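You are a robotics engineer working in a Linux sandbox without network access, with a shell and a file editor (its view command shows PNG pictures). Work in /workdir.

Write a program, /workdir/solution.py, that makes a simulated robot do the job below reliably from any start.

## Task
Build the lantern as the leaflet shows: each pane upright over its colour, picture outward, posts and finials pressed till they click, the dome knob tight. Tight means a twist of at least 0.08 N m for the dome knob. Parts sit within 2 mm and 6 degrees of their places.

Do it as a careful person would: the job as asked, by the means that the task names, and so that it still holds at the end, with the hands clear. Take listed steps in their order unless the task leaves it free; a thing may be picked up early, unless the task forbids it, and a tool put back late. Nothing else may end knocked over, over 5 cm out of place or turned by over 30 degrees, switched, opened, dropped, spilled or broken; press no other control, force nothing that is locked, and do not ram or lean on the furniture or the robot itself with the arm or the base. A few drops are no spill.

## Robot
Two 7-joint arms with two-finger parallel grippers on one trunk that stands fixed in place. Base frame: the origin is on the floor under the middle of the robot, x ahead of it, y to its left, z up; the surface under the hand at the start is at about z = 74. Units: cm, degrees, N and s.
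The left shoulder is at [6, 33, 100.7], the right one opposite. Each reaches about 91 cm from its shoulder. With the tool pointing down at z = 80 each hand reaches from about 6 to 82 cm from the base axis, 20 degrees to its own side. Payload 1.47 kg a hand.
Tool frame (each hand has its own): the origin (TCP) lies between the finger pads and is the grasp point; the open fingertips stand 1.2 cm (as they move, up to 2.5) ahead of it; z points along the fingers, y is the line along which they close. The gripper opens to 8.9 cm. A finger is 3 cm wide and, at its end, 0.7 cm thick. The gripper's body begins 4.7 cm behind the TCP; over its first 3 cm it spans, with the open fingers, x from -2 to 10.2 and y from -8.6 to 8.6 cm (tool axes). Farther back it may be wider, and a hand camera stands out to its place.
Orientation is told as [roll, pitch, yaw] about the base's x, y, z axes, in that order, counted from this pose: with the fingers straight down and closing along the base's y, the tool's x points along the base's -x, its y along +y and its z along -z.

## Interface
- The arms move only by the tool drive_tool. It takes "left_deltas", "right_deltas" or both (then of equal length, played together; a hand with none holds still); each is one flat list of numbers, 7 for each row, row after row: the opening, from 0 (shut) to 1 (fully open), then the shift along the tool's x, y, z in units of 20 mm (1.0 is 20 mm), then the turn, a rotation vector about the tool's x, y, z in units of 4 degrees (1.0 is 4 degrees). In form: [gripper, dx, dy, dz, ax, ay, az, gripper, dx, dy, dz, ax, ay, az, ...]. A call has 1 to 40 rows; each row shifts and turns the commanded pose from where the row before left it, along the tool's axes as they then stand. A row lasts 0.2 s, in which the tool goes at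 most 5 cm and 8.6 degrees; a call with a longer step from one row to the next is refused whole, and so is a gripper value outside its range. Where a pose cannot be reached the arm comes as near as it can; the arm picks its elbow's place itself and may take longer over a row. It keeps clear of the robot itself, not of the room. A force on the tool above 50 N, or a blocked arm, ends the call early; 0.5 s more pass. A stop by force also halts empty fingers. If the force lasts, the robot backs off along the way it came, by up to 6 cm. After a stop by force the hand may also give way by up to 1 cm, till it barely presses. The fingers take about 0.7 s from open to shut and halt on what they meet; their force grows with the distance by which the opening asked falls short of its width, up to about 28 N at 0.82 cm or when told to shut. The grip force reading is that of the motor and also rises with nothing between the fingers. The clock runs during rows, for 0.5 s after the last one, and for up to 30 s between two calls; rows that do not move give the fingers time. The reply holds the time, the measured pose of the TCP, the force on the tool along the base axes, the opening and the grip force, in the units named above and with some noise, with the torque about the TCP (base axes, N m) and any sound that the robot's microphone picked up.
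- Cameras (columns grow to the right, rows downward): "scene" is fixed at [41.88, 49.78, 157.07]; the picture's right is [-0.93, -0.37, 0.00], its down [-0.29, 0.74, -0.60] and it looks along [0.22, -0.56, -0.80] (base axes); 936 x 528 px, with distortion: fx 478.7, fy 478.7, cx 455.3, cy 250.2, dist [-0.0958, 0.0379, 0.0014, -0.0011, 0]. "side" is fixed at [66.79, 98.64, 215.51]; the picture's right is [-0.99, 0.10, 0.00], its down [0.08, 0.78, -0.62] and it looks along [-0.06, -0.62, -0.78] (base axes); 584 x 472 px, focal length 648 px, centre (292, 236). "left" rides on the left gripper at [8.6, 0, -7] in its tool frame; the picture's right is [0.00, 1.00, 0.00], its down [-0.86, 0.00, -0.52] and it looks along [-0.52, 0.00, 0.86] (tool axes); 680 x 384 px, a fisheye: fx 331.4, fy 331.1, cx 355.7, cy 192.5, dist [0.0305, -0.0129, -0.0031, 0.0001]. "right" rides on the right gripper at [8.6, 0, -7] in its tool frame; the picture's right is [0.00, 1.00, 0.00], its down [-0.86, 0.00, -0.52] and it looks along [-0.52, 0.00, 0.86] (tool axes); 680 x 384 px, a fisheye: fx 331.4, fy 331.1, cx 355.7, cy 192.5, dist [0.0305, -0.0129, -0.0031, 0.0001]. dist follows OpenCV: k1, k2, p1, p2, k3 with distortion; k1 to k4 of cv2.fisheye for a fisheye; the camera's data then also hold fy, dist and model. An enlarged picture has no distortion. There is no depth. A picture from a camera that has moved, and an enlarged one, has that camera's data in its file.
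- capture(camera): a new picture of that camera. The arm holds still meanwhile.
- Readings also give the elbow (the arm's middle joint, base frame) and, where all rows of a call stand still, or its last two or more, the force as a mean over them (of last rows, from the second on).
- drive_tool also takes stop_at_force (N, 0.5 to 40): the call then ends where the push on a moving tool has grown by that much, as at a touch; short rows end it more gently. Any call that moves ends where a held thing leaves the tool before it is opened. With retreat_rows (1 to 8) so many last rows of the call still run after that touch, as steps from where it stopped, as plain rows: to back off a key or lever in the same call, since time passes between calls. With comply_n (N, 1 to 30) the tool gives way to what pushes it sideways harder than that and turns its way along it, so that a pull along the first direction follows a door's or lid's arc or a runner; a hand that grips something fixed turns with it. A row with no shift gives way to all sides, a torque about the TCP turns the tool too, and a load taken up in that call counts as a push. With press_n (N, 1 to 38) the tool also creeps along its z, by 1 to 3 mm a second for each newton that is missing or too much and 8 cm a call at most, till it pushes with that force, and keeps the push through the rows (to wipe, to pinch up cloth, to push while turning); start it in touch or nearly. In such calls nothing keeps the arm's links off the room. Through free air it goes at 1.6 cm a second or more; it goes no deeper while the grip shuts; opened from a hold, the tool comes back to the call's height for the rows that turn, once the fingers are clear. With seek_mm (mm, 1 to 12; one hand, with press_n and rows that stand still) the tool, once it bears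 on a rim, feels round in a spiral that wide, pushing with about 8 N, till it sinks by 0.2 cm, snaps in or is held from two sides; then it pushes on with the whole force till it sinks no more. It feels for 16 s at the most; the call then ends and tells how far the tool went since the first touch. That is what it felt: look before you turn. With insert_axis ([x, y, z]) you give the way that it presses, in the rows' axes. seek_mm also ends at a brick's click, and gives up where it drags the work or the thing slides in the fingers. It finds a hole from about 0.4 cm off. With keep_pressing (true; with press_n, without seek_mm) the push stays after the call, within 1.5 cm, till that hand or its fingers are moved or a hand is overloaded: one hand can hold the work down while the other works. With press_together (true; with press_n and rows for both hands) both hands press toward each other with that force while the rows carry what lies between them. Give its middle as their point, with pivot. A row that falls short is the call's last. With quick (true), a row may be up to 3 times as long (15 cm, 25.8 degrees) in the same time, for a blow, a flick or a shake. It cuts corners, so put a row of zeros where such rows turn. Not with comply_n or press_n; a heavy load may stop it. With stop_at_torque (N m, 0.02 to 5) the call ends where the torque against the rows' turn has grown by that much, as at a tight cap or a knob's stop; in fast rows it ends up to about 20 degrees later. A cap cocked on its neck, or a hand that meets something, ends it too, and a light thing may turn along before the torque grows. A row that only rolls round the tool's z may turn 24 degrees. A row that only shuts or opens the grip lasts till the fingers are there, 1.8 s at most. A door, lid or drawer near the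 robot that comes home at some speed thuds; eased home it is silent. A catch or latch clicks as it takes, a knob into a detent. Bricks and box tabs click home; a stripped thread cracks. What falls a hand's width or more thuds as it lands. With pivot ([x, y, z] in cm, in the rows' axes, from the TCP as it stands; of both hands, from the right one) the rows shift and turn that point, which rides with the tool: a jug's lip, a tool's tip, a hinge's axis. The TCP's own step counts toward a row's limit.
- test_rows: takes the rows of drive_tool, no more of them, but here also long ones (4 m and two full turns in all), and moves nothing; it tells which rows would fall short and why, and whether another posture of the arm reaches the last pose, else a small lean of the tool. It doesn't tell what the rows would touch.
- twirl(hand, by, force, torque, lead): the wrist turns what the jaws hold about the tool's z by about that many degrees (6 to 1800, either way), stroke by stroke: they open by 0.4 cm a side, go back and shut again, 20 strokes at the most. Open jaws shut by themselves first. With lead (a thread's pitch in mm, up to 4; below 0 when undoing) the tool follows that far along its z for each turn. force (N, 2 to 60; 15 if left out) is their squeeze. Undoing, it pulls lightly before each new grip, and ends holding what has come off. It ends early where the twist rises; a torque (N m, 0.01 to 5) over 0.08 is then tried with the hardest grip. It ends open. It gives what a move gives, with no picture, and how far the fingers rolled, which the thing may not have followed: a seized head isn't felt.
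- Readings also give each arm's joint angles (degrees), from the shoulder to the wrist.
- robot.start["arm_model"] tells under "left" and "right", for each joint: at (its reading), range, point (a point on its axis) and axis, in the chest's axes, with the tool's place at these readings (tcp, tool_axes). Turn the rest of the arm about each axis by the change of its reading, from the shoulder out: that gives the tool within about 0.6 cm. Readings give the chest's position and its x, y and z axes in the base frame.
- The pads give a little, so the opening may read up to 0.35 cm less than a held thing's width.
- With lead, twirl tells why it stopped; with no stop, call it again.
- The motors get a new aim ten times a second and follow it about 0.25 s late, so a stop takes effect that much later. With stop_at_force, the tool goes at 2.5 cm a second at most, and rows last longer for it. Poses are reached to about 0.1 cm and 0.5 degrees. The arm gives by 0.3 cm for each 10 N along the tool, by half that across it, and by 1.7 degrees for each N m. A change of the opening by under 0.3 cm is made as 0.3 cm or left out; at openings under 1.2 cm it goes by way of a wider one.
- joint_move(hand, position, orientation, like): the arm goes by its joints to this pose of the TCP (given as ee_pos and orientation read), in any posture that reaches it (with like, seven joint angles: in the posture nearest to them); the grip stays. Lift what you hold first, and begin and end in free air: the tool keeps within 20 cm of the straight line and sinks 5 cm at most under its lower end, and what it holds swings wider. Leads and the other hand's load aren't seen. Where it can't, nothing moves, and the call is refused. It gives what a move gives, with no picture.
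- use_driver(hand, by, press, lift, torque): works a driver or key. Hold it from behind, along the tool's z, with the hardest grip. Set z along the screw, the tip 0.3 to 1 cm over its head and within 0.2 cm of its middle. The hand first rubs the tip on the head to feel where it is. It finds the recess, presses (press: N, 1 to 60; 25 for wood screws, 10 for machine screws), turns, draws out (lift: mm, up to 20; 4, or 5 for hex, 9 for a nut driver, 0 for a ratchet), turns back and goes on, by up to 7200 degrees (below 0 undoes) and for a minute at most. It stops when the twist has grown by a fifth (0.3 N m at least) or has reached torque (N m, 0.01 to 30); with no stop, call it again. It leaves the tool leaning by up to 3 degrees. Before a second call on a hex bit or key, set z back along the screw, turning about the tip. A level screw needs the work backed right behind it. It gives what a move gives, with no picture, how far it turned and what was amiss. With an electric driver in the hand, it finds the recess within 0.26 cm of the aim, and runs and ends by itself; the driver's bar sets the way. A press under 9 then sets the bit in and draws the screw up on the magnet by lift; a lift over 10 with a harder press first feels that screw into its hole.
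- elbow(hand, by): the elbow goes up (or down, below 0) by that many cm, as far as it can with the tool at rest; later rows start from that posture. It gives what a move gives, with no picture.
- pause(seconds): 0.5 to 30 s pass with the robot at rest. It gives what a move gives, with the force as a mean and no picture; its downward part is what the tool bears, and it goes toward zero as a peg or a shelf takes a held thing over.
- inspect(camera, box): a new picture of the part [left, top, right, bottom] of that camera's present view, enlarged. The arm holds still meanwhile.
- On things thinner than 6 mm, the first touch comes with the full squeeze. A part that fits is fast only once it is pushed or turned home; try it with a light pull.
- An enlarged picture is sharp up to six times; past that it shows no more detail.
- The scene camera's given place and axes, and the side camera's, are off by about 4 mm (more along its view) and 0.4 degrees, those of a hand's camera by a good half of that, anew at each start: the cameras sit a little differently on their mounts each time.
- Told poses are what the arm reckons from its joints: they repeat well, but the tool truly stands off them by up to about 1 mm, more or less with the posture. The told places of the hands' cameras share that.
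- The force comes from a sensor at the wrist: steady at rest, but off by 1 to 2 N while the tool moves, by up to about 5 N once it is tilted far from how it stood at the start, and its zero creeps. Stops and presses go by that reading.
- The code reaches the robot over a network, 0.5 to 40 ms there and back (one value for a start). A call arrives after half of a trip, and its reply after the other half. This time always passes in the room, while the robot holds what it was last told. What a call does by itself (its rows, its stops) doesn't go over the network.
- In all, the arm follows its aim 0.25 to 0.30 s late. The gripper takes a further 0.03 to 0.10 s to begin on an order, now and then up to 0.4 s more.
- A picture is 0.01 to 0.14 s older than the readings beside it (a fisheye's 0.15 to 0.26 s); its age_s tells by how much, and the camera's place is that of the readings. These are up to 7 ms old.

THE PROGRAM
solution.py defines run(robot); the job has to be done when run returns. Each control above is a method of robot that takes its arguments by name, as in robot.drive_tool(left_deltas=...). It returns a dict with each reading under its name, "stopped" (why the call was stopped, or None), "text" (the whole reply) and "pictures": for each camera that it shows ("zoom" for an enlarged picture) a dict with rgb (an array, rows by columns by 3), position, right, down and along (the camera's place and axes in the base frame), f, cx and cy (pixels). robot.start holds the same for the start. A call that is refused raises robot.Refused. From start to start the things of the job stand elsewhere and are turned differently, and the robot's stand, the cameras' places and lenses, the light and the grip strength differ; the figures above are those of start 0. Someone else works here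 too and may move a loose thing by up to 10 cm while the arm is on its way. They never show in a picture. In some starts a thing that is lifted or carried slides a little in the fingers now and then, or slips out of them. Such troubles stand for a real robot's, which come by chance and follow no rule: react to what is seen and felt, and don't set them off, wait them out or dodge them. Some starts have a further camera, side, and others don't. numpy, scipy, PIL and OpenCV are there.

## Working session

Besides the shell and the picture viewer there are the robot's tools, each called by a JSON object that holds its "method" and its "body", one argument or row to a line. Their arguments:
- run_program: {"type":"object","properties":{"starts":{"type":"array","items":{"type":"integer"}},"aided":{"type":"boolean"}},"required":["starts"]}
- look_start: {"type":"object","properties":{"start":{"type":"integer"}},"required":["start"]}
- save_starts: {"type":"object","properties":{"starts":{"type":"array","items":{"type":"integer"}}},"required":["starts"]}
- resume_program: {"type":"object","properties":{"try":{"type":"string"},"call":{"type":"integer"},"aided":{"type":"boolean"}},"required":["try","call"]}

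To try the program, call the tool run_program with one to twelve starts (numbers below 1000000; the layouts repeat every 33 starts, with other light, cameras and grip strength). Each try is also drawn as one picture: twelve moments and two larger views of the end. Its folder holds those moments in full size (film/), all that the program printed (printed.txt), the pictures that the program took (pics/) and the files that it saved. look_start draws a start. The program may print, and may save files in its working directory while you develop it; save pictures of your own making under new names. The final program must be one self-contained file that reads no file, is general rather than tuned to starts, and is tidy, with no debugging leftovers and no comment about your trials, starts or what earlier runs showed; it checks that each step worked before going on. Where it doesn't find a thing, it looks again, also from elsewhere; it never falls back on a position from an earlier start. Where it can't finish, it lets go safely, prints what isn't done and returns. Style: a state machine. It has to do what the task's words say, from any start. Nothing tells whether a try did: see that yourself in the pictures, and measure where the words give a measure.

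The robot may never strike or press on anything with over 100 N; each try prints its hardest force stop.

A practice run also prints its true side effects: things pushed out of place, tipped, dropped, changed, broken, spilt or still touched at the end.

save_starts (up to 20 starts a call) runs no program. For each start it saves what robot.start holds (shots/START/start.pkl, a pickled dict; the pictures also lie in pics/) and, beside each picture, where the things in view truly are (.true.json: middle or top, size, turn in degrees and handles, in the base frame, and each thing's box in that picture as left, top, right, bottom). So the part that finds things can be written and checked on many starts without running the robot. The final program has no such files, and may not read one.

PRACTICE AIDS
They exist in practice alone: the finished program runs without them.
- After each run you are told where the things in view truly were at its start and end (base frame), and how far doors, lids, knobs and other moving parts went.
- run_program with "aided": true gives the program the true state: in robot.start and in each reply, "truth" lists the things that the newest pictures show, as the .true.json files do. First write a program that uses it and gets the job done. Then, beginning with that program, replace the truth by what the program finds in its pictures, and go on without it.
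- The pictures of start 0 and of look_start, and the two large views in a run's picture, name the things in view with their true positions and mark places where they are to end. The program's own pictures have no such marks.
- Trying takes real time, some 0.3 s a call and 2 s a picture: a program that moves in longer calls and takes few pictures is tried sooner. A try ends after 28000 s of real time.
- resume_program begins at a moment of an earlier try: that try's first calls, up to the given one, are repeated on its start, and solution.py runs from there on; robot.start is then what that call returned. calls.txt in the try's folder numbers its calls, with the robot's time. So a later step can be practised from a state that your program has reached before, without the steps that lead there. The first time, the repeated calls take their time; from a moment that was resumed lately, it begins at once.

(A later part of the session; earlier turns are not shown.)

```bash
cd /workdir/dev; cat src/70_builder.py; cat exp/trace.py exp/limit.py; cat off.py; cat plantest.py; cat build.py edit.py
```

```text
# ---------------------------------------------------------------------------------------------
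# The state machine
# ---------------------------------------------------------------------------------------------

PATIENCE = 10  # failures in a row after which the job is given up
DETOURS = 8  # how often parts may be set down in a row before that counts as a failure
TOUCH = 4.0  # N with which a part is felt into its place
PRESS = 42.0  # N up to which a post or a finial is pressed till it clicks
TWIST = 0.12  # N m to which the knob is tightened
SEARCH = [(0, 0), (-0.14, 0), (0.14, 0), (0, 0.14), (0, -0.14), (-0.26, 0), (0.26, 0), (0, 0.26),
          (0, -0.26)]


class State(Enum):
    SURVEY = auto()
    CHOOSE = auto()
    PICK = auto()
    SET_DOWN = auto()
    JOIN = auto()
    VERIFY = auto()
    FASTEN = auto()
    CHECK = auto()
    RECOVER = auto()
    FINISH = auto()
    DONE = auto()


class Builder:
    """Each state is a method of the same name that returns the next state or raises Trouble."""

    def __init__(self, robot):
        self.link = Link(robot)
        self.bench = Bench()
        self.pilot = Pilot(self.link, self.bench)
        self.planner = Planner(self.pilot, self.bench)
        self.job = None
        self.calibrated = False
        self.unfastened = []
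        self.failures = self.detours = 0

    def run(self):
        state = State.SURVEY
        while state is not State.DONE:
            self.planner.doubt = 0.5 * self.failures
            try:
                state = getattr(self, state.name.lower())()
            except Trouble as trouble:
                print(f"{state.name.lower()}: {trouble}")
                self.failures += 1
                state = State.RECOVER if self.failures < PATIENCE else State.FINISH

    def survey(self):
        """Looks over the whole table, after a failure from other places, and finds every thing."""
        bench, pilot = self.bench, self.pilot
        shift = self.planner.dice.uniform(-1, 1, 3) * (3, 6, 2) * min(self.failures, 1)
        views = {hand: pilot.overview(hand, shift) for hand in pilot.hands}
        if not all(views.values()):
            raise Trouble("a hand cannot get to where it sees the table")
        if not self.calibrated:
            self.calibrate(views)
        missing = bench.survey(sum(views.values(), []), pilot.held)
        if missing and self.failures < 2:
            raise Trouble(f"the {missing[0].shape.name} is not to be seen")
        return State.CHOOSE

    def calibrate(self, views):
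        """Finds each camera's colour cast, and how it sits on its mount, by views of the base."""
        bench, base = self.bench, self.bench.base
        for hand in views:
            hand.gain = white_balance(views[hand])
        bench.find_lantern(Chart(sum(views.values(), [])))
        for hand in reversed(views):
            self.pilot.park(self.pilot.other(hand))
            hand.opening, hand.mount = 0.0, np.eye(4)
            pictures = views[hand] + self.pilot.circle_round(hand, base)
            if refine([base], pictures, NO_BOXES, base.pose, (0.3, 0.3, 0.08, 0.3, 0.3, 1.5),
                      (0.2, 0.2, 0.3, 0.4, 0.4, 0.4)) < GOOD_FIT:
                raise Trouble("the base is not where it was")
        bench.set_height(base.pose[2, 3])
        self.calibrated = True

    def choose(self):
        """Takes up the next step of the leaflet and plans it."""
        bench, planner = self.bench, self.planner
        if self.pilot.held:
            return State.SET_DOWN if self.job.seat is None else State.JOIN
        if self.unfastened:
            return State.FASTEN
        step = next((step for step in bench.steps if any(part.seat is None for part in step)), None)
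        if step is None:
            return State.CHECK
        parts = [part for part in step if part.seat is None and part.pose is not None]
        if not parts:
            raise Trouble(f"the {step[0].shape.name} is not to be seen")
        part = min(parts, key=lambda part: 100 * part.lies + norm(flat(part.middle))
                   + 20 * planner.doubt * planner.dice.random())
        early = [] if step is not bench.posts else [
            small for small in (*bench.finials, bench.knob)
            if small.pose is not None and planner.hemmed_in(small)]
        part = early[0] if early else part
        if part.shape.profile:
            bench.find_again(part, list(itertools.islice(self.pilot.close_views(part, 5.0), 2)))
        self.job = None if early else planner.standing_up(part) if part.lies else planner.joining(part)
        if not self.job and (part.shape.profile or part.shape is PANE):
            self.job = planner.moving(part)
        if not self.job:
            raise Trouble(f"there is no way to handle the {part.shape.name}")
        return State.PICK

    def pick(self):
        """Looks at the part from just over it, grips it and lifts it free."""
        hand, part, grasp = self.job.hand, self.job.part, self.job.grasp
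        hand.opening = grasp.opening
        self.pilot.travel(hand, backed(part.pose @ inv(grasp.hold), APPROACH))
        if not self.bench.fit_loose(part, zoom(hand, part.corners, 1.5)):
            raise Trouble(f"the {part.shape.name} is not where it was")
        self.approach(hand, part.pose @ inv(grasp.hold))
        hand.grip(0.0)
        if not -0.4 < hand.width - grasp.width < 0.3 or hand.width < grasp.width / 2:
            hand.grip(grasp.opening)
            raise Trouble(f"the fingers did not close well on the {part.shape.name}")
        hand.part, hand.hold = part, inv(hand.pose) @ part.pose
        if hand.shift(Z * HANDLING[part.shape.name].lift, step=0.6):
            raise Trouble(f"the {part.shape.name} does not come free")
        return State.SET_DOWN if self.job.seat is None else State.JOIN

    @staticmethod
    def approach(hand, tool):
        """Brings the open fingers around a part."""
        hand.settle(backed(tool, APPROACH - 0.5), 0.06)
        hand.tare()
        hand.drive(blend(hand.pose, tool, shift=0.5), stop_at_force=8)
        short = norm(hand.pose[:3, 3] - tool[:3, 3])
        hand.ease()
        if short > 0.3:
            raise Trouble("the fingers met something on their way down")

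    def let_go(self):
        hand = self.job.hand
        hand.ease()
        hand.part = None
        hand.grip(max(self.job.grasp.opening, hand.width + 1.0))
        hand.drive(blend(hand.pose, backed(hand.pose, APPROACH), shift=1.2), rest=4)

    def set_down(self):
        """Sets the part down on the mat by touch. One that is set on its foot tips upright."""
        hand, part = self.job.hand, self.job.part
        tool = self.job.goal @ inv(hand.hold)
        self.pilot.travel(hand, moved(tool, Z * 3.0))
        if part.shape is PANE:
            self.feel_in(tool, 1.6, 0.8)
        else:
            hand.settle(moved(tool, Z * 0.8), 0.1)
            hand.tare()
        if hand.feel_down(1.2, 1.5) > 1.0:
            raise Trouble(f"something is in the way of the {part.shape.name}")
        self.let_go()
        if not part.lies:
            part.pose = levelled(part.pose, self.job.goal[2, 3] if part.shape is PANE else self.bench.mat_top)
        self.detours += 1
        if self.detours > DETOURS:
            raise Trouble(f"the {part.shape.name} does not come to rest where it can be built in")
        return State.CHOOSE

    def join(self):
        """Lines the part up over its seat, feels it in and lets it go."""
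        hand, part = self.job.hand, self.job.part
        how = HANDLING[part.shape.name]
        self.pilot.travel(hand, self.over_seat(how.enter + HOVER))
        for _ in range(3):
            self.measure_hold()
            error = inv(hand.pose) @ self.over_seat(how.enter + HOVER)
            if norm(error[:3, 3]) < 0.5 and norm(spin_of(error[:3, :3])) < 3:
                break
            hand.settle(self.over_seat(how.enter + HOVER), 0.1)
        self.feel_in(self.over_seat(0.0), how.enter, how.proof)
        clicks = self.link.clicks
        if how.proof > 1.0:
            hand.feel_down(how.proof - 0.6, TOUCH + 2, step=1.5)
        height = hand.pose[2, 3] - self.over_seat(how.rest)[2, 3]
        if hand.feel_down(height + 0.3, TOUCH) > 0.65:
            raise Trouble(f"the {part.shape.name} sticks on its way in")
        self.let_go()
        if how.fastened and self.link.clicks == clicks:
            self.unfastened.append(part)
        return State.VERIFY

    def feel_in(self, home, enter, proof):
        """Lowers the part from over the height at which it enters to that at which it surely is
        in, both counted from the tool's pose at home. If it is stopped, it tries a little aside."""
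        hand, across = self.job.hand, home[:3, 1]
        for along, aside in SEARCH:
            hand.settle(moved(home, along * np.cross(across, Z) + aside * across + Z * (enter + 0.3)))
            hand.tare()
            if hand.feel_down(enter + 0.3 - proof, TOUCH) < 0.1:
                return
            hand.ease()
            hand.shift(Z * 0.4)
        raise Trouble(f"the {hand.part.shape.name} does not go in")

    def over_seat(self, height):
        """The tool's pose with the part that it holds so high over its seat."""
        return moved(self.bench.seat_pose(self.job.seat), Z * height) @ inv(self.job.hand.hold)

    def measure_hold(self):
        """Finds the lantern, and how the part sits in the fingers, with both hands' cameras."""
        bench, hand, part = self.bench, self.job.hand, self.job.part
        views = [zoom(one, bench.scene(part)) for one in (hand, self.pilot.other(hand))]
        views[1].fingers = hand.pose @ gripper(hand.width)
        bench.fit_held(part, HANDLING[part.shape.name].waist, *views)
        hand.hold = inv(hand.pose) @ part.pose

    def verify(self):
        """Looks, from several sides if need be, whether the part has stayed in its seat."""
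        bench, part, seat = self.bench, self.job.part, self.job.seat
        rest = HANDLING[part.shape.name].rest * (part in self.unfastened)
        views = itertools.chain([zoom(self.job.hand, bench.scene(part))],
                                itertools.islice(self.pilot.close_views(part, 8.0), 3))
        if not any(bench.sits(part, seat, rest, view) for view in views):
            self.unfastened = []
            raise Trouble(f"the {part.shape.name} is not in its place")
        part.seat, part.pose = seat, bench.seat_pose(seat)
        self.failures = self.detours = 0
        return State.CHOOSE

    def fasten(self):
        """Presses a post or a finial home with the fingertips, or screws the knob tight."""
        bench, part = self.bench, self.unfastened[0]
        screwed = part is bench.knob
        grasps = list(top_grasps(KNOB, leans=[0]) if screwed else pressing_grasps(part.shape))
        rest = Z * HANDLING[part.shape.name].rest
        for hand, grasp in self.planner.grips(part, grasps, 0.25):
            self.pilot.park(self.pilot.other(hand))
            hand.opening = grasp.opening
            if self.pilot.fly(hand, backed(part.pose @ inv(grasp.hold), APPROACH)):
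                break
        else:
            raise Trouble(f"there is no way to fasten the {part.shape.name}")
        if not bench.fit_lantern(zoom(hand, bench.scene(part))):
            raise Trouble("the lantern is not where it was")
        tool = moved(part.pose, rest) @ inv(grasp.hold)
        done = self.screw(hand, tool) if screwed else self.press(hand, tool)
        hand.drive(blend(hand.pose, backed(hand.pose, APPROACH - 2), shift=1.5))
        if not done:
            raise Trouble(f"the {part.shape.name} " + ("is not tight" if screwed else "did not click"))
        self.unfastened.remove(part)
        self.failures = 0
        return State.CHOOSE

    def press(self, hand, tool):
        hand.settle(moved(tool, Z * 0.5), 0.08)
        hand.tare()
        clicks = self.link.clicks
        hand.feel_down(1.5, PRESS)
        hand.ease()
        return self.link.clicks > clicks

    def screw(self, hand, tool):
        self.approach(hand, tool)
        for _ in range(4):
            reply = self.link.call("twirl", hand=hand.name, by=1080, force=15, torque=TWIST, lead=1.0)
            if "rose to the torque" in str(reply["stopped"]):
                return True
        return False

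    def check(self):
        """Looks over the finished lantern once more."""
        bench = self.bench
        doubtful = [bench.roof, *bench.finials, bench.knob]
        for view in itertools.islice(self.pilot.close_views(bench.roof, 3.0), 4):
            doubtful = [part for part in doubtful if not bench.sits(part, part.seat, 0.0, view)]
            if not doubtful:
                return State.FINISH
        if bench.roof not in doubtful:
            for part in doubtful:
                part.seat = None
        raise Trouble(f"the {doubtful[0].shape.name} is not in its place")

    def recover(self):
        """Takes the hands clear of everything before the table is looked over again."""
        for hand in self.pilot.hands:
            self.pilot.rise(hand)
        return State.SURVEY

    def finish(self):
        """Lets go, takes the hands clear and tells what is not done."""
        for hand in self.pilot.hands:
            with contextlib.suppress(Trouble):
                self.pilot.rise(hand)
                self.pilot.park(hand)
        undone = [f"{part.shape.name} not {'built in' if part.seat is None else 'fastened'}"
                  for step in self.bench.steps for part in step
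                  if part.seat is None or part in self.unfastened]
        print("Not done: " + ", ".join(undone) if undone else "The lantern is built.")
        return State.DONE


def run(robot):
    Builder(robot).run()
import pickle, os, time, sys, traceback
np.set_printoptions(precision=2,suppress=True,linewidth=200)
os.makedirs('keep',exist_ok=True)
class G: b=None; state='init'; calls=0; views=[]; log=open('keep/log.txt','w'); t0=time.time(); stop=None; cpu=0
def log(*a):
    t=G.b.link.readings.get('t',0) if G.b else 0
    print(f'{G.calls:4d} {t:6.1f}',*a,file=G.log,flush=True)
def snapshot():
    b=G.b; B=b.bench; j=b.job
    return dict(things=[(t.pose,t.seat) for t in (B.table,B.mat,*B.things)],state=G.state,call=G.calls,
        hands={h.name:dict(pose=h.pose,width=h.width,mount=h.mount,gain=h.gain,hold=h.hold,joints=h.joints,parked=h.parked,opening=h.opening,part=B.things.index(h.part) if h.part else None) for h in b.pilot.hands},
        job=j and dict(hand=j.hand.name,part=B.things.index(j.part),grasp=vars(j.grasp),goal=j.goal,seat=j.seat),unfastened=[B.things.index(p) for p in b.unfastened],truth=b.link.readings.get('truth'))
def wrapm(cls,name,after):
    f=getattr(cls,name) if cls else globals()[name]
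    def g(*a,**k):
        t=time.time(); r=f(*a,**k); after(r,time.time()-t,*a,**k); return r
    if cls: setattr(cls,name,g)
    else: globals()[name]=g
def _view(r,dt,v,pic,hand):
    G.views.append(dict(data={k:x for k,x in G.pic.items() if k!='rgb'},focal=pic['f'],hand=hand.name,snap=snapshot())); log(f'   view {len(G.views)-1} {hand.name} f={pic["f"]:.0f}')
wrapm(View,'__init__',_view)
def _call(r,dt,link,name,**k):
    G.calls+=1
    if name in('capture','inspect'): G.pic=r['pictures']['zoom' if name=='inspect' else k['camera']]
    if r.get('heard'): log('   HEARD',r['heard'])
    if r.get('stopped'): log('   stopped',name,str(r['stopped'])[:150])
    if name=='test_rows' and 'fall short' in r['text']: log('   test:',r['text'][:230])
    if name=='twirl': log('   twirl',r.get('fingers rolled'),r.get(k['hand']+'_ee_pos'),r.get(k['hand']+'_force'),r.get(k['hand']+'_finger_gap'))
wrapm(Link,'call',_call)
_refine=refine
def refine(things,views,blockers,pivot,sigma,*a,**k):
    before=things[0].pose; s=_refine(things,views,blockers,pivot,sigma,*a,**k)
    if sys._getframe(1).f_code.co_name!='best_fit':
        e=inv(pivot)@things[0].pose@inv(before)@pivot
        log(f'   fit {things[0].shape.name} x{len(views)} support {s:.2f}',e[:3,3],spin_of(e[:3,:3]).round(1))
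    return s
_feel=Hand.feel_down
def feel(h,depth,limit,**k):
    z=h.pose[2,3]; p=h.pose[:2,3]; c=G.calls; r=_feel(h,depth,limit,**k); log(f'   feel {depth:.2f} left {r:.2f} z {h.pose[2,3]:.2f} force',h.force.round(1),'aside',h.pose[:2,3]-p,'calls',G.calls-c); return r
Hand.feel_down=feel
wrapm(Hand,'grip',lambda r,dt,h,o: log(f'   grip {o:.2f} -> {h.width:.2f}',h.force.round(1)))
wrapm(Pilot,'fly',lambda r,dt,p,h,g: log(f'   fly {h.name} {r}',g[:3,3].round(1),f'lean {angle(g[:3,2],-Z):.0f} cam {heading(g[:3,0]):.0f}',h.joints.round(0),f'slack {h.chain.slack(g):.1f}'))
wrapm(Bench,'find_again',lambda r,dt,B,t,v: log(f'   found {t.shape.name}',t.middle,f'tilt {t.tilt:.0f} heading {heading(t.pose[:3,2]):.0f} {dt:.1f}s'))
def _survey(r,dt,B,v,held):
    log('   survey missing',[t.shape.name for t in r],f'{dt:.0f}s')
    log('     '+' | '.join(f'{t.shape.name[:6]} {t.middle.round(1).tolist()} t{t.tilt:.0f} h{heading(t.pose[:3,2 if t.lies else 0]):.0f}' for t in [B.mat]+B.known() if t.seat is None or t is B.base))
    G.views[-1]['after']=snapshot()
wrapm(Bench,'survey',_survey)
def _wrap_state(name):
    f=getattr(Builder,name)
    def g(b):
        G.b=b; G.state=name; j=b.job
        log(name.upper(),f'[{time.time()-G.t0:.0f}s]',*((j.part.shape.name,j.hand.name,'seat' if j.seat is not None else 'mat',j.goal[:3,3].round(1),f'cost {j.grasp.cost:.1f}') if name=='pick' else ()))
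        if G.stop and G.stop(b,name): return State.DONE
        try: return f(b)
        except Trouble as e: log('!! TROUBLE',e); save(); raise
    setattr(Builder,name,g)
for s in State:
    if s is not State.DONE: _wrap_state(s.name.lower())
def save(): pickle.dump(dict(views=G.views,last=snapshot()),open('keep/trace.pkl','wb'))
_run=run
def run(robot):
    try: _run(robot)
    except Exception: log(traceback.format_exc()); raise
    finally: save(); print(f'[{G.calls} calls, {len(G.views)} views, {time.time()-G.t0:.0f}s real, t={G.b.link.readings["t"]:.0f}]')
G.stop=lambda b,name: b.failures>=3
"""offline helpers"""
import sys,pickle,json,glob,time; sys.path.insert(0,'/workdir/dev')
from core import *
from montage import montage
np.set_printoptions(precision=3,suppress=True,linewidth=200)
class FH:
    def __init__(s,name,pose,mount=None,opening=8.9): s.name=name; s.side=1 if name=='left' else -1; s.pose=pose; s.mount=np.eye(4) if mount is None else mount; s.width=opening; s.gain=np.ones(3); s.part=None
def loadkeep(path):
    d=pickle.load(open(path,'rb')); hands={}; out=[]
    for v in d['views']:
        if v['hand']:
            h=hands.setdefault(v['hand'],FH(v['hand'],v['tool'],v['mount'])); h.pose=v['tool']; h.width=v.get('opening') or 0.0
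            if v.get('gain') is not None: h.gain=v['gain']
            w=View(v['data'],h); w.tag=v.get('tag'); w.rgb=v['data']['rgb']; w.width=h.width; out.append(w)
    d['hands']=hands
    return out,d
def draw(v,things,blockers=NO_BOXES,im=None,col=(255,0,255),r=1,scale=1):
    if im is None: im=cv2.resize(v.picture['rgb'][:,:,::-1],None,fx=scale,fy=scale,interpolation=cv2.INTER_CUBIC)
    for t in things:
        others=[o.boxes for o in things if o is not t]
        for tint,pts,n,px in outline(t,v,np.concatenate([blockers,*others])):
            for u in (v.pixels(pts)+.5)*scale-.5: cv2.circle(im,(int(round(u[0]*16)),int(round(u[1]*16))),int(16*r),col,-1,cv2.LINE_AA,4)
    return im
def delta(a,b):
    e=inv(a)@b; return np.r_[e[:3,3],spin_of(e[:3,:3])]
def orth(v,O,e1,e2,a,b,ppc,grid=0.5):
    A=np.arange(a[0],a[1],1/ppc)+0.5/ppc; B=np.arange(b[0],b[1],1/ppc)+0.5/ppc
    G=np.asarray(O,float)+A[None,:,None]*e1+B[:,None,None]*e2
    px=v.pixels(G); im=sample(v.picture['rgb'],px)[:,:,::-1].copy(); im[~v.shows(px,0)]=0
    for g in np.arange(np.ceil(a[0]/grid)*grid,a[1],grid): im[::3,min(im.shape[1]-1,int((g-a[0])*ppc))]=(255,255,0) if abs(g)>1e-6 else (255,0,255)
    for g in np.arange(np.ceil(b[0]/grid)*grid,b[1],grid): im[min(im.shape[0]-1,int((g-b[0])*ppc)),::3]=(255,255,0) if abs(g)>1e-6 else (255,0,255)
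    return im
class Trace:
    def __init__(s,folder):
        s.folder=folder; d=pickle.load(open(f'{folder}/keep/trace.pkl','rb')); s.views=d['views']; s.last=d['last']; s.index={}
        for f in sorted(glob.glob(f'{folder}/pics/*.json')):
            if f.endswith('.true.json'): continue
            j=json.load(open(f)); s.index.setdefault(s.key(j),[]).append(f[:-5]+'.png')
        s.hands={n:FH(n,np.eye(4)) for n in('left','right')}
    def key(s,j): return (j['f'],j['cx'],j['cy'],j.get('age_s'),*np.round(j['position'],2))
    def bench(s,snap):
        if isinstance(snap,int): snap=s.views[snap]['snap']
        B=Bench()
        for t,(p,seat) in zip((B.table,B.mat,*B.things),snap['things']): t.pose,t.seat=None if p is None else rigid(p),seat
        for n,h in snap['hands'].items():
            H=s.hands[n]; H.pose,H.width,H.mount,H.gain,H.hold=h['pose'],h['width'],h['mount'],h['gain'],h['hold']; H.part=None if h['part'] is None else B.things[h['part']]
        j=snap['job']; B.part=j and B.things[j['part']]; B.job=j
        return B
    def view(s,i):
        v=s.views[i]; h=v['snap']['hands'][v['hand']]; H=s.hands[v['hand']]; keep=H.pose,H.width,H.part
        H.pose,H.width=h['pose'],h['width']; H.part=None if h['part'] is None else Thing(Bench().things[h['part']].shape,h['pose']@h['hold'])
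        pic={**v['data'],'rgb':cv2.imread(s.index[s.key(v['data'])][0])[:,:,::-1].copy()}
        if 'model' not in pic:
            j=v['snap']['job']; focal=v.get('focal') or FINEST*norm(apply(h['pose'],LENS[:3,3])-apply(v['snap']['things'][2+j['part']][0],(0,0,1))) if j else 1e9
            pic=reduced(pic,focal)
        w=View(pic,H); H.pose,H.width,H.part=keep
        return w

def spy(out):
    """records the supports of refine calls"""
    import core
    if not hasattr(core,'_refine'): core._refine=core.refine
    def r(things,views,*a,**k):
        x=core._refine(things,views,*a,**k); out.append((things[0].shape.name,len(views),round(x,2))); return x
    core.refine=r
def joins(T): return [i for i,v in enumerate(T.views[:-1]) if v['snap']['state']=='join' and v['hand']==v['snap']['job']['hand'] and T.views[i+1]['hand']!=v['hand']]
def replay_join(T,i):
    B=T.bench(i); own,other=T.view(i),T.view(i+1); h=own.hand; other.fingers=h.pose@gripper(h.width); before=B.part.pose; out=[]; spy(out)
    try: B.fit_held(B.part,HANDLING[B.part.shape.name].waist,own,other)
    except Trouble as e: out.append(str(e))
    return B,own,other,before,out
def fitsize(im,n=680): return cv2.resize(im,(n,int(n*im.shape[0]/im.shape[1])))
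def overlay(v,th,B,n=680,r=1):
    return draw(v,th,B.blockers(*th),r=r,scale=n/v.picture['rgb'].shape[1])
"""offline: plan every step of every layout with true poses and a kinematic stand-in for the robot"""
import sys; sys.path.insert(0,'/workdir/dev')
from off import *
from truth import truth
import core
class Fake:
    class Refused(Exception): pass
    def __init__(s,n):
        s.start=pickle.load(open(f'/workdir/shots/{n}/start.pkl','rb')); s.r=dict(s.start); s.hands={}; s.tests=0
    def capture(s,camera): return s.r
    def walk(s,kw):
        (k,rows),=[(k,v) for k,v in kw.items() if k.endswith('deltas')]
        h=s.hands[k[:-7]]; p=h.pose; q=h.joints; worst=0; ok=True
        for r in np.reshape(rows,(-1,7)):
            goal=p@frame(spin(r[4:]*4),r[1:4]*2)
            for g in blend(p,goal,shift=8,turn=20):
                q2=h.chain.solve(g,q)
                if q2 is None: ok=False
                else: q=q2
                if abs(q[6])>195: ok=False
            p=goal
        return h,p,q,r[0],ok
    def drive_tool(s,**kw):
        h,p,q,o,ok=s.walk(kw)
        s.r=dict(s.r); n=h.name
        s.r[n+'_ee_pos']=p[:3,3]; s.r[n+'_orientation']=Rotation.from_matrix(p[:3,:3]@TOOL_DOWN).as_euler('xyz',degrees=True); s.r[n+'_joint angles']=q
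        s.r[n+'_finger_gap']=o*8.9; s.r['stopped']=None
        return s.r
    def test_rows(s,**kw):
        s.tests+=1
        return {'text':'ok' if s.walk(kw)[-1] else 'fall short'}
def setup(n):
    F=Fake(n); link=Link(F); B=Bench(); P=Pilot(link,B); F.hands={h.name:h for h in P.hands}
    T=truth(n); g=[t for t in T if t['name']=='green pane'][0]['centre']; b=np.array([round(g[0]+11.2),round(g[1]-16.3),74.8])
    B.base.pose=turned(0,b); B.mat.pose=turned(0,b+[-2.5,0,-0.8]); B.leaflet.pose=turned(0,b+[17,0,-0.8])
    B.racks[0].pose=turned(0,b+[10,-21.5,0]); B.racks[1].pose=turned(0,b+[-11,21.5,0]); B.racks[2].pose=turned(0,b+[5,21.5,0])
    posts=iter(B.posts); fin=iter(B.finials); rng=np.random.default_rng(n)
    for t in T:
        c=np.array(t['centre']); nm=t['name']
        if nm=='grooved post': next(posts).pose=turned(0,(*c[:2],76.3))
        elif nm.endswith('pane'): B.panes[nm.split()[0]].pose=turned(180,(*c[:2],75.4))
        elif nm=='lantern roof': B.roof.pose=turned(t['yaw'],(*c[:2],74.8))
        elif nm in('corner finial','dome knob','battery tea light'):
            th={'d':B.knob,'b':B.tea_light}.get(nm[0]) or next(fin)
            R=spin(Z*(t['yaw']+rng.choice([0,90,180,270])))@spin(Y*t['tilt'])
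            th.pose=frame(R,c-R@Z*t['size'][2]/2); B.tidy(th)
    return F,link,B,P,Planner(P,B),b
def describe(job,b):
    t=job.part.pose@inv(job.grasp.hold); g=job.goal@inv(job.grasp.hold)
    return f"{job.hand.name[0].upper()}[{angle(t[:3,2],-Z):.0f}°/{heading(t[:3,0]):.0f}>{angle(g[:3,2],-Z):.0f}°/{heading(g[:3,0]):.0f} c{job.grasp.cost:.1f}]"
def do(job,P,B):
    h=job.hand; h.opening=job.grasp.opening
    P.travel(h,backed(job.part.pose@inv(job.grasp.hold),APPROACH))
    how=HANDLING[job.part.shape.name]
    h.opening=job.grasp.width; h.drive(blend(h.pose,moved(job.part.pose@inv(job.grasp.hold),Z*how.lift)))
    h.part,h.hold=job.part,job.grasp.hold; job.part.pose=h.pose@h.hold
    P.travel(h,moved(job.goal,Z*(3 if job.seat is None else how.enter+HOVER))@inv(h.hold))
    h.part=None; h.opening=job.grasp.opening; job.part.pose=job.goal
    h.drive(blend(h.pose,backed(moved(job.goal,Z*how.rest)@inv(job.grasp.hold),APPROACH)))
    if job.seat is not None: job.part.seat=job.seat
    elif job.part.shape is PANE: pass
    elif not job.part.lies: job.part.pose=levelled(job.goal,74.8)
    else: B.tidy(job.part)
if __name__=='__main__':
  for n in map(int,sys.argv[1:]):
    F,link,B,P,pl,b=setup(n); out=[]; t0=time.time()
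    try:
        for step in B.steps:
            if step is B.posts:
                for small in (*B.finials,B.knob):
                    if pl.hemmed_in(small):
                        j=pl.moving(small); out.append(f'clear{(small.middle-b)[:2].round(0)}'+(describe(j,b)+str((j.goal[:3,3]-b)[:2].round(0)) if j else 'NONE'))
                        if j: do(j,P,B)
            for part in sorted(step,key=lambda p:norm(flat(p.middle))):
                for k in range(5):
                    t1=time.time()
                    j=pl.standing_up(part) if part.lies else pl.joining(part); kind='up' if part.lies else part.shape.name[:4]
                    if not j and (part.shape.profile or part.shape is PANE): j=pl.moving(part); kind='MOVE'+str((part.middle-b).round(0))
                    if not j: out.append('NONE:'+part.shape.name+str((part.middle-b).round(0))); break
                    if kind not in('up',) and (j.grasp.cost>0.1 or 'MOVE' in kind) or j.grasp.cost>1.2 or time.time()-t1>4: out.append(kind+describe(j,b)+(f'{time.time()-t1:.0f}s' if time.time()-t1>4 else ''))
                    do(j,P,B)
                    if j.seat is not None:
                        if HANDLING[part.shape.name].fastened:
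                            gs=list(top_grasps(KNOB,[0]) if part is B.knob else pressing_grasps(part.shape)); r=next(pl.grips(part,gs,0.25),None)
                            if r is None: out.append('NOFASTEN')
                            elif r[1].cost>0: out.append(f'press{r[1].cost*5:.0f}')
                        break
    except Trouble as e: out.append(f'TROUBLE {e} {part.shape.name} {describe(j,b)}')
    print(n,b[:2],f'{time.time()-t0:.0f}s',F.tests,' '.join(out),flush=True)
"""python3 dev/build.py [experiment.py]: joins dev/src/*.py (and an experiment) into solution.py"""
import glob, sys
text=''.join(open(f).read() for f in sorted(glob.glob('/workdir/dev/src/*.py')))
open('/workdir/dev/core.py','w').write(text)
for extra in sys.argv[1:]:
    text+='\n\n'+open(extra).read()
open('/workdir/solution.py','w').write(text.rstrip()+'\n')
compile(text,'solution.py','exec')
def sub(p,*pairs):
    p=p if '/' in p else '/workdir/dev/src/'+p
    s=open(p).read()
    for a,b in zip(pairs[::2],pairs[1::2]):
        assert s.count(a)==1,(p,a,s.count(a)); s=s.replace(a,b)
    open(p,'w').write(s)
def between(p,a,b,new):
    """replaces from the start of a up to the start of b"""
    p=p if '/' in p else '/workdir/dev/src/'+p
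    s=open(p).read(); assert s.count(a)==1,(a,s.count(a)); i=s.index(a); j=len(s) if b is None else s.index(b,i)
    open(p,'w').write(s[:i]+new+s[j:])
```

```bash
cd /workdir; cat dev/exp/edge.py; cat /tmp/k.py; ls runs | tail -30; ls runs/025_start5 runs/025_start5/pics | head -30; df -h /workdir | tail -1
```

```text
def truth_of(b,name):
    b.link.call('capture',camera='scene'); r=b.link.call('capture',camera='left')
    return [t for t in r['truth'] if t['name']==name]
def experiment(b):
    B,P,pl=b.bench,b.pilot,b.planner; G.b=b
    b.survey(); pane=B.panes['green']
    b.job=pl.joining(pane); b.pick(); h=b.job.hand
    obst=boxes_of(B.known(pane))
    spots=[(clearance(turned(a,s)@column(5.5,6,0,5)[None],obst)-0.02*norm(s-(45,5,75)),a,s) for a in (0,90) for s in apply(B.mat.pose,[(x,y,0.8) for x in range(-11,12) for y in range(-20,29)])]
    c,a,s=max(spots,key=lambda x:x[0]); log('spot',c,a,s)
    goal=turned(a+180,s+Z*1.0)@turned(0,(4.95,0,0))@frame(spin(Y*-30))
    if not P.fly(h,goal@inv(h.hold)):
        goal=turned(a,s+Z*1.0)@turned(0,(4.95,0,0))@frame(spin(Y*-30)); P.travel(h,goal@inv(h.hold))
    h.tare(); h.feel_down(1.5,1.5); h.part=None; h.grip(8.9); h.drive(blend(h.pose,backed(h.pose,7)),rest=4); h.shift(Z*6)
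    pane.pose=frame(spin(arc(goal[:3,2],unit(flat(goal[:3,2]))))@goal[:3,:3],(*goal[:2,3],B.mat_top+0.15))
    log('truth',truth_of(b,'green pane'),pane.middle)
    views=list(itertools.islice(P.close_views(pane,3.0),2))
    log('support',best_fit(pane,[(pane.pose,(0.1,1,1,8,1,1))],views,B.blockers(pane)),pane.middle,pane.tilt)
    log('truth',truth_of(b,'green pane'))
    up=np.sign(pane.pose[2,0])
    for waist in (4.5,):
        tool=frame(axes(pane.pose[:3,1],-Z),apply(pane.pose,Z*waist)); 
        if tool[:3,0]@pane.pose[:3,2]>0: tool=tool@turned(180)
        tool[2,3]=B.mat_top+fingertip(8.9); h.opening=8.9
        P.travel(h,backed(tool,6)); v=zoom(h,pane.corners,1.5); p0=pane.pose; log(B.fit_loose(pane,v)); tool=moved(tool,flat(pane.middle-apply(p0,PANE.middle)))
        h.settle(backed(tool,0.7)); zoom(h,pane.corners,1.5); h.tare(); h.feel_down(1.2,2.0); log('z',h.pose[2,3]-tool[2,3]); h.ease(); log('z',h.pose[2,3]-tool[2,3],h.force)
        h.grip(0.0); log('grip force',h.reading('gripper_force')); zoom(h,pane.corners,1.5)
        h.shift(Z*3,step=0.6); log(h.width,h.force,truth_of(b,'green pane'))
        h.shift(Z*12,step=1.5); log(h.width,truth_of(b,'green pane'))
        t=h.pose
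        for r in ((-45,0,0),(0,-45,0),(0,0,0)):
            h.drive(blend(h.pose,frame(spin(r)@t[:3,:3],t[:3,3])),rest=4); log(r,h.width,h.pose[:3,3],truth_of(b,'green pane')); zoom(P.other(h),apply(h.pose,rectangle(8,8)),2)
def run(robot):
    try: experiment(Builder(robot))
    except Exception: log(traceback.format_exc())
    finally: save()
import sys; sys.path.insert(0,'/workdir/dev')
from off import *
T=Trace(sys.argv[1]); ims=[]
for i in map(int,sys.argv[2:]):
    v=T.view(i); im=fitsize(v.picture['rgb'][:,:,::-1].copy(),560); cv2.putText(im,f'{i} {T.views[i]["snap"]["state"]}',(5,20),0,0.7,(0,255,255),2); ims.append(im)
cv2.imwrite('view/a.png',montage(ims,3))
015_start2
016_start2
017_start2
018_start2
019_start103
019_start118
019_start122
019_start125
019_start130
019_start131
020_start2
021_start203
022_start200
023_start300
023_start305
023_start307
024_start333
024_start335
024_start337
024_start338
024_start340
024_start343
024_start347
024_start348
024_start349
024_start350
024_start355
024_start360
025_start2
025_start5
runs/025_start5:
calls.txt
film
film.png
keep
pics
printed.txt
solution.py

runs/025_start5/pics:
000_left.json
000_left.png
000_right.json
000_right.png
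000_scene.json
000_scene.png
000_side.json
000_side.png
001_right.json
001_right.png
002_left.json
002_left.png
011_right.json
011_right.png
015_right.json
015_right.png
018_right.json
018_right.png
026_left.json
026_left.png
/dev/vda        252G  3.2G   79G   4% /
```

```bash
cd /workdir; python3 - <<'E'
import cv2,glob,numpy as np
ims=[]
for f in ['023_start307','024_start335','024_start349','024_start355']:
    p=sorted(glob.glob(f'runs/{f}/pics/*.png')); q=[x for x in p if 'zoom' not in x]
    print(f,len(p),q[-8:])
    ims.append(np.hstack([cv2.resize(cv2.imread(x),(510,288)) for x in q[-7:][::3]]))
cv2.imwrite('view/a.png',np.vstack(ims))
E
```

```text
023_start307 77 ['runs/023_start307/pics/492_left.png', 'runs/023_start307/pics/495_left.png', 'runs/023_start307/pics/514_right.png', 'runs/023_start307/pics/517_right.png', 'runs/023_start307/pics/520_right.png', 'runs/023_start307/pics/526_left.png', 'runs/023_start307/pics/529_left.png', 'runs/023_start307/pics/532_left.png']
024_start335 80 ['runs/024_start335/pics/511_left.png', 'runs/024_start335/pics/517_right.png', 'runs/024_start335/pics/520_right.png', 'runs/024_start335/pics/523_right.png', 'runs/024_start335/pics/529_left.png', 'runs/024_start335/pics/532_left.png', 'runs/024_start335/pics/535_left.png', 'runs/024_start335/pics/539_left.png']
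024_start349 40 ['runs/024_start349/pics/137_left.png', 'runs/024_start349/pics/145_right.png', 'runs/024_start349/pics/148_right.png', 'runs/024_start349/pics/151_right.png', 'runs/024_start349/pics/158_left.png', 'runs/024_start349/pics/161_left.png', 'runs/024_start349/pics/165_left.png', 'runs/024_start349/pics/168_left.png']
024_start355 70 ['runs/024_start355/pics/460_left.png', 'runs/024_start355/pics/467_right.png', 'runs/024_start355/pics/470_right.png', 'runs/024_start355/pics/473_right.png', 'runs/024_start355/pics/480_left.png', 'runs/024_start355/pics/483_left.png', 'runs/024_start355/pics/486_left.png', 'runs/024_start355/pics/489_left.png']
```

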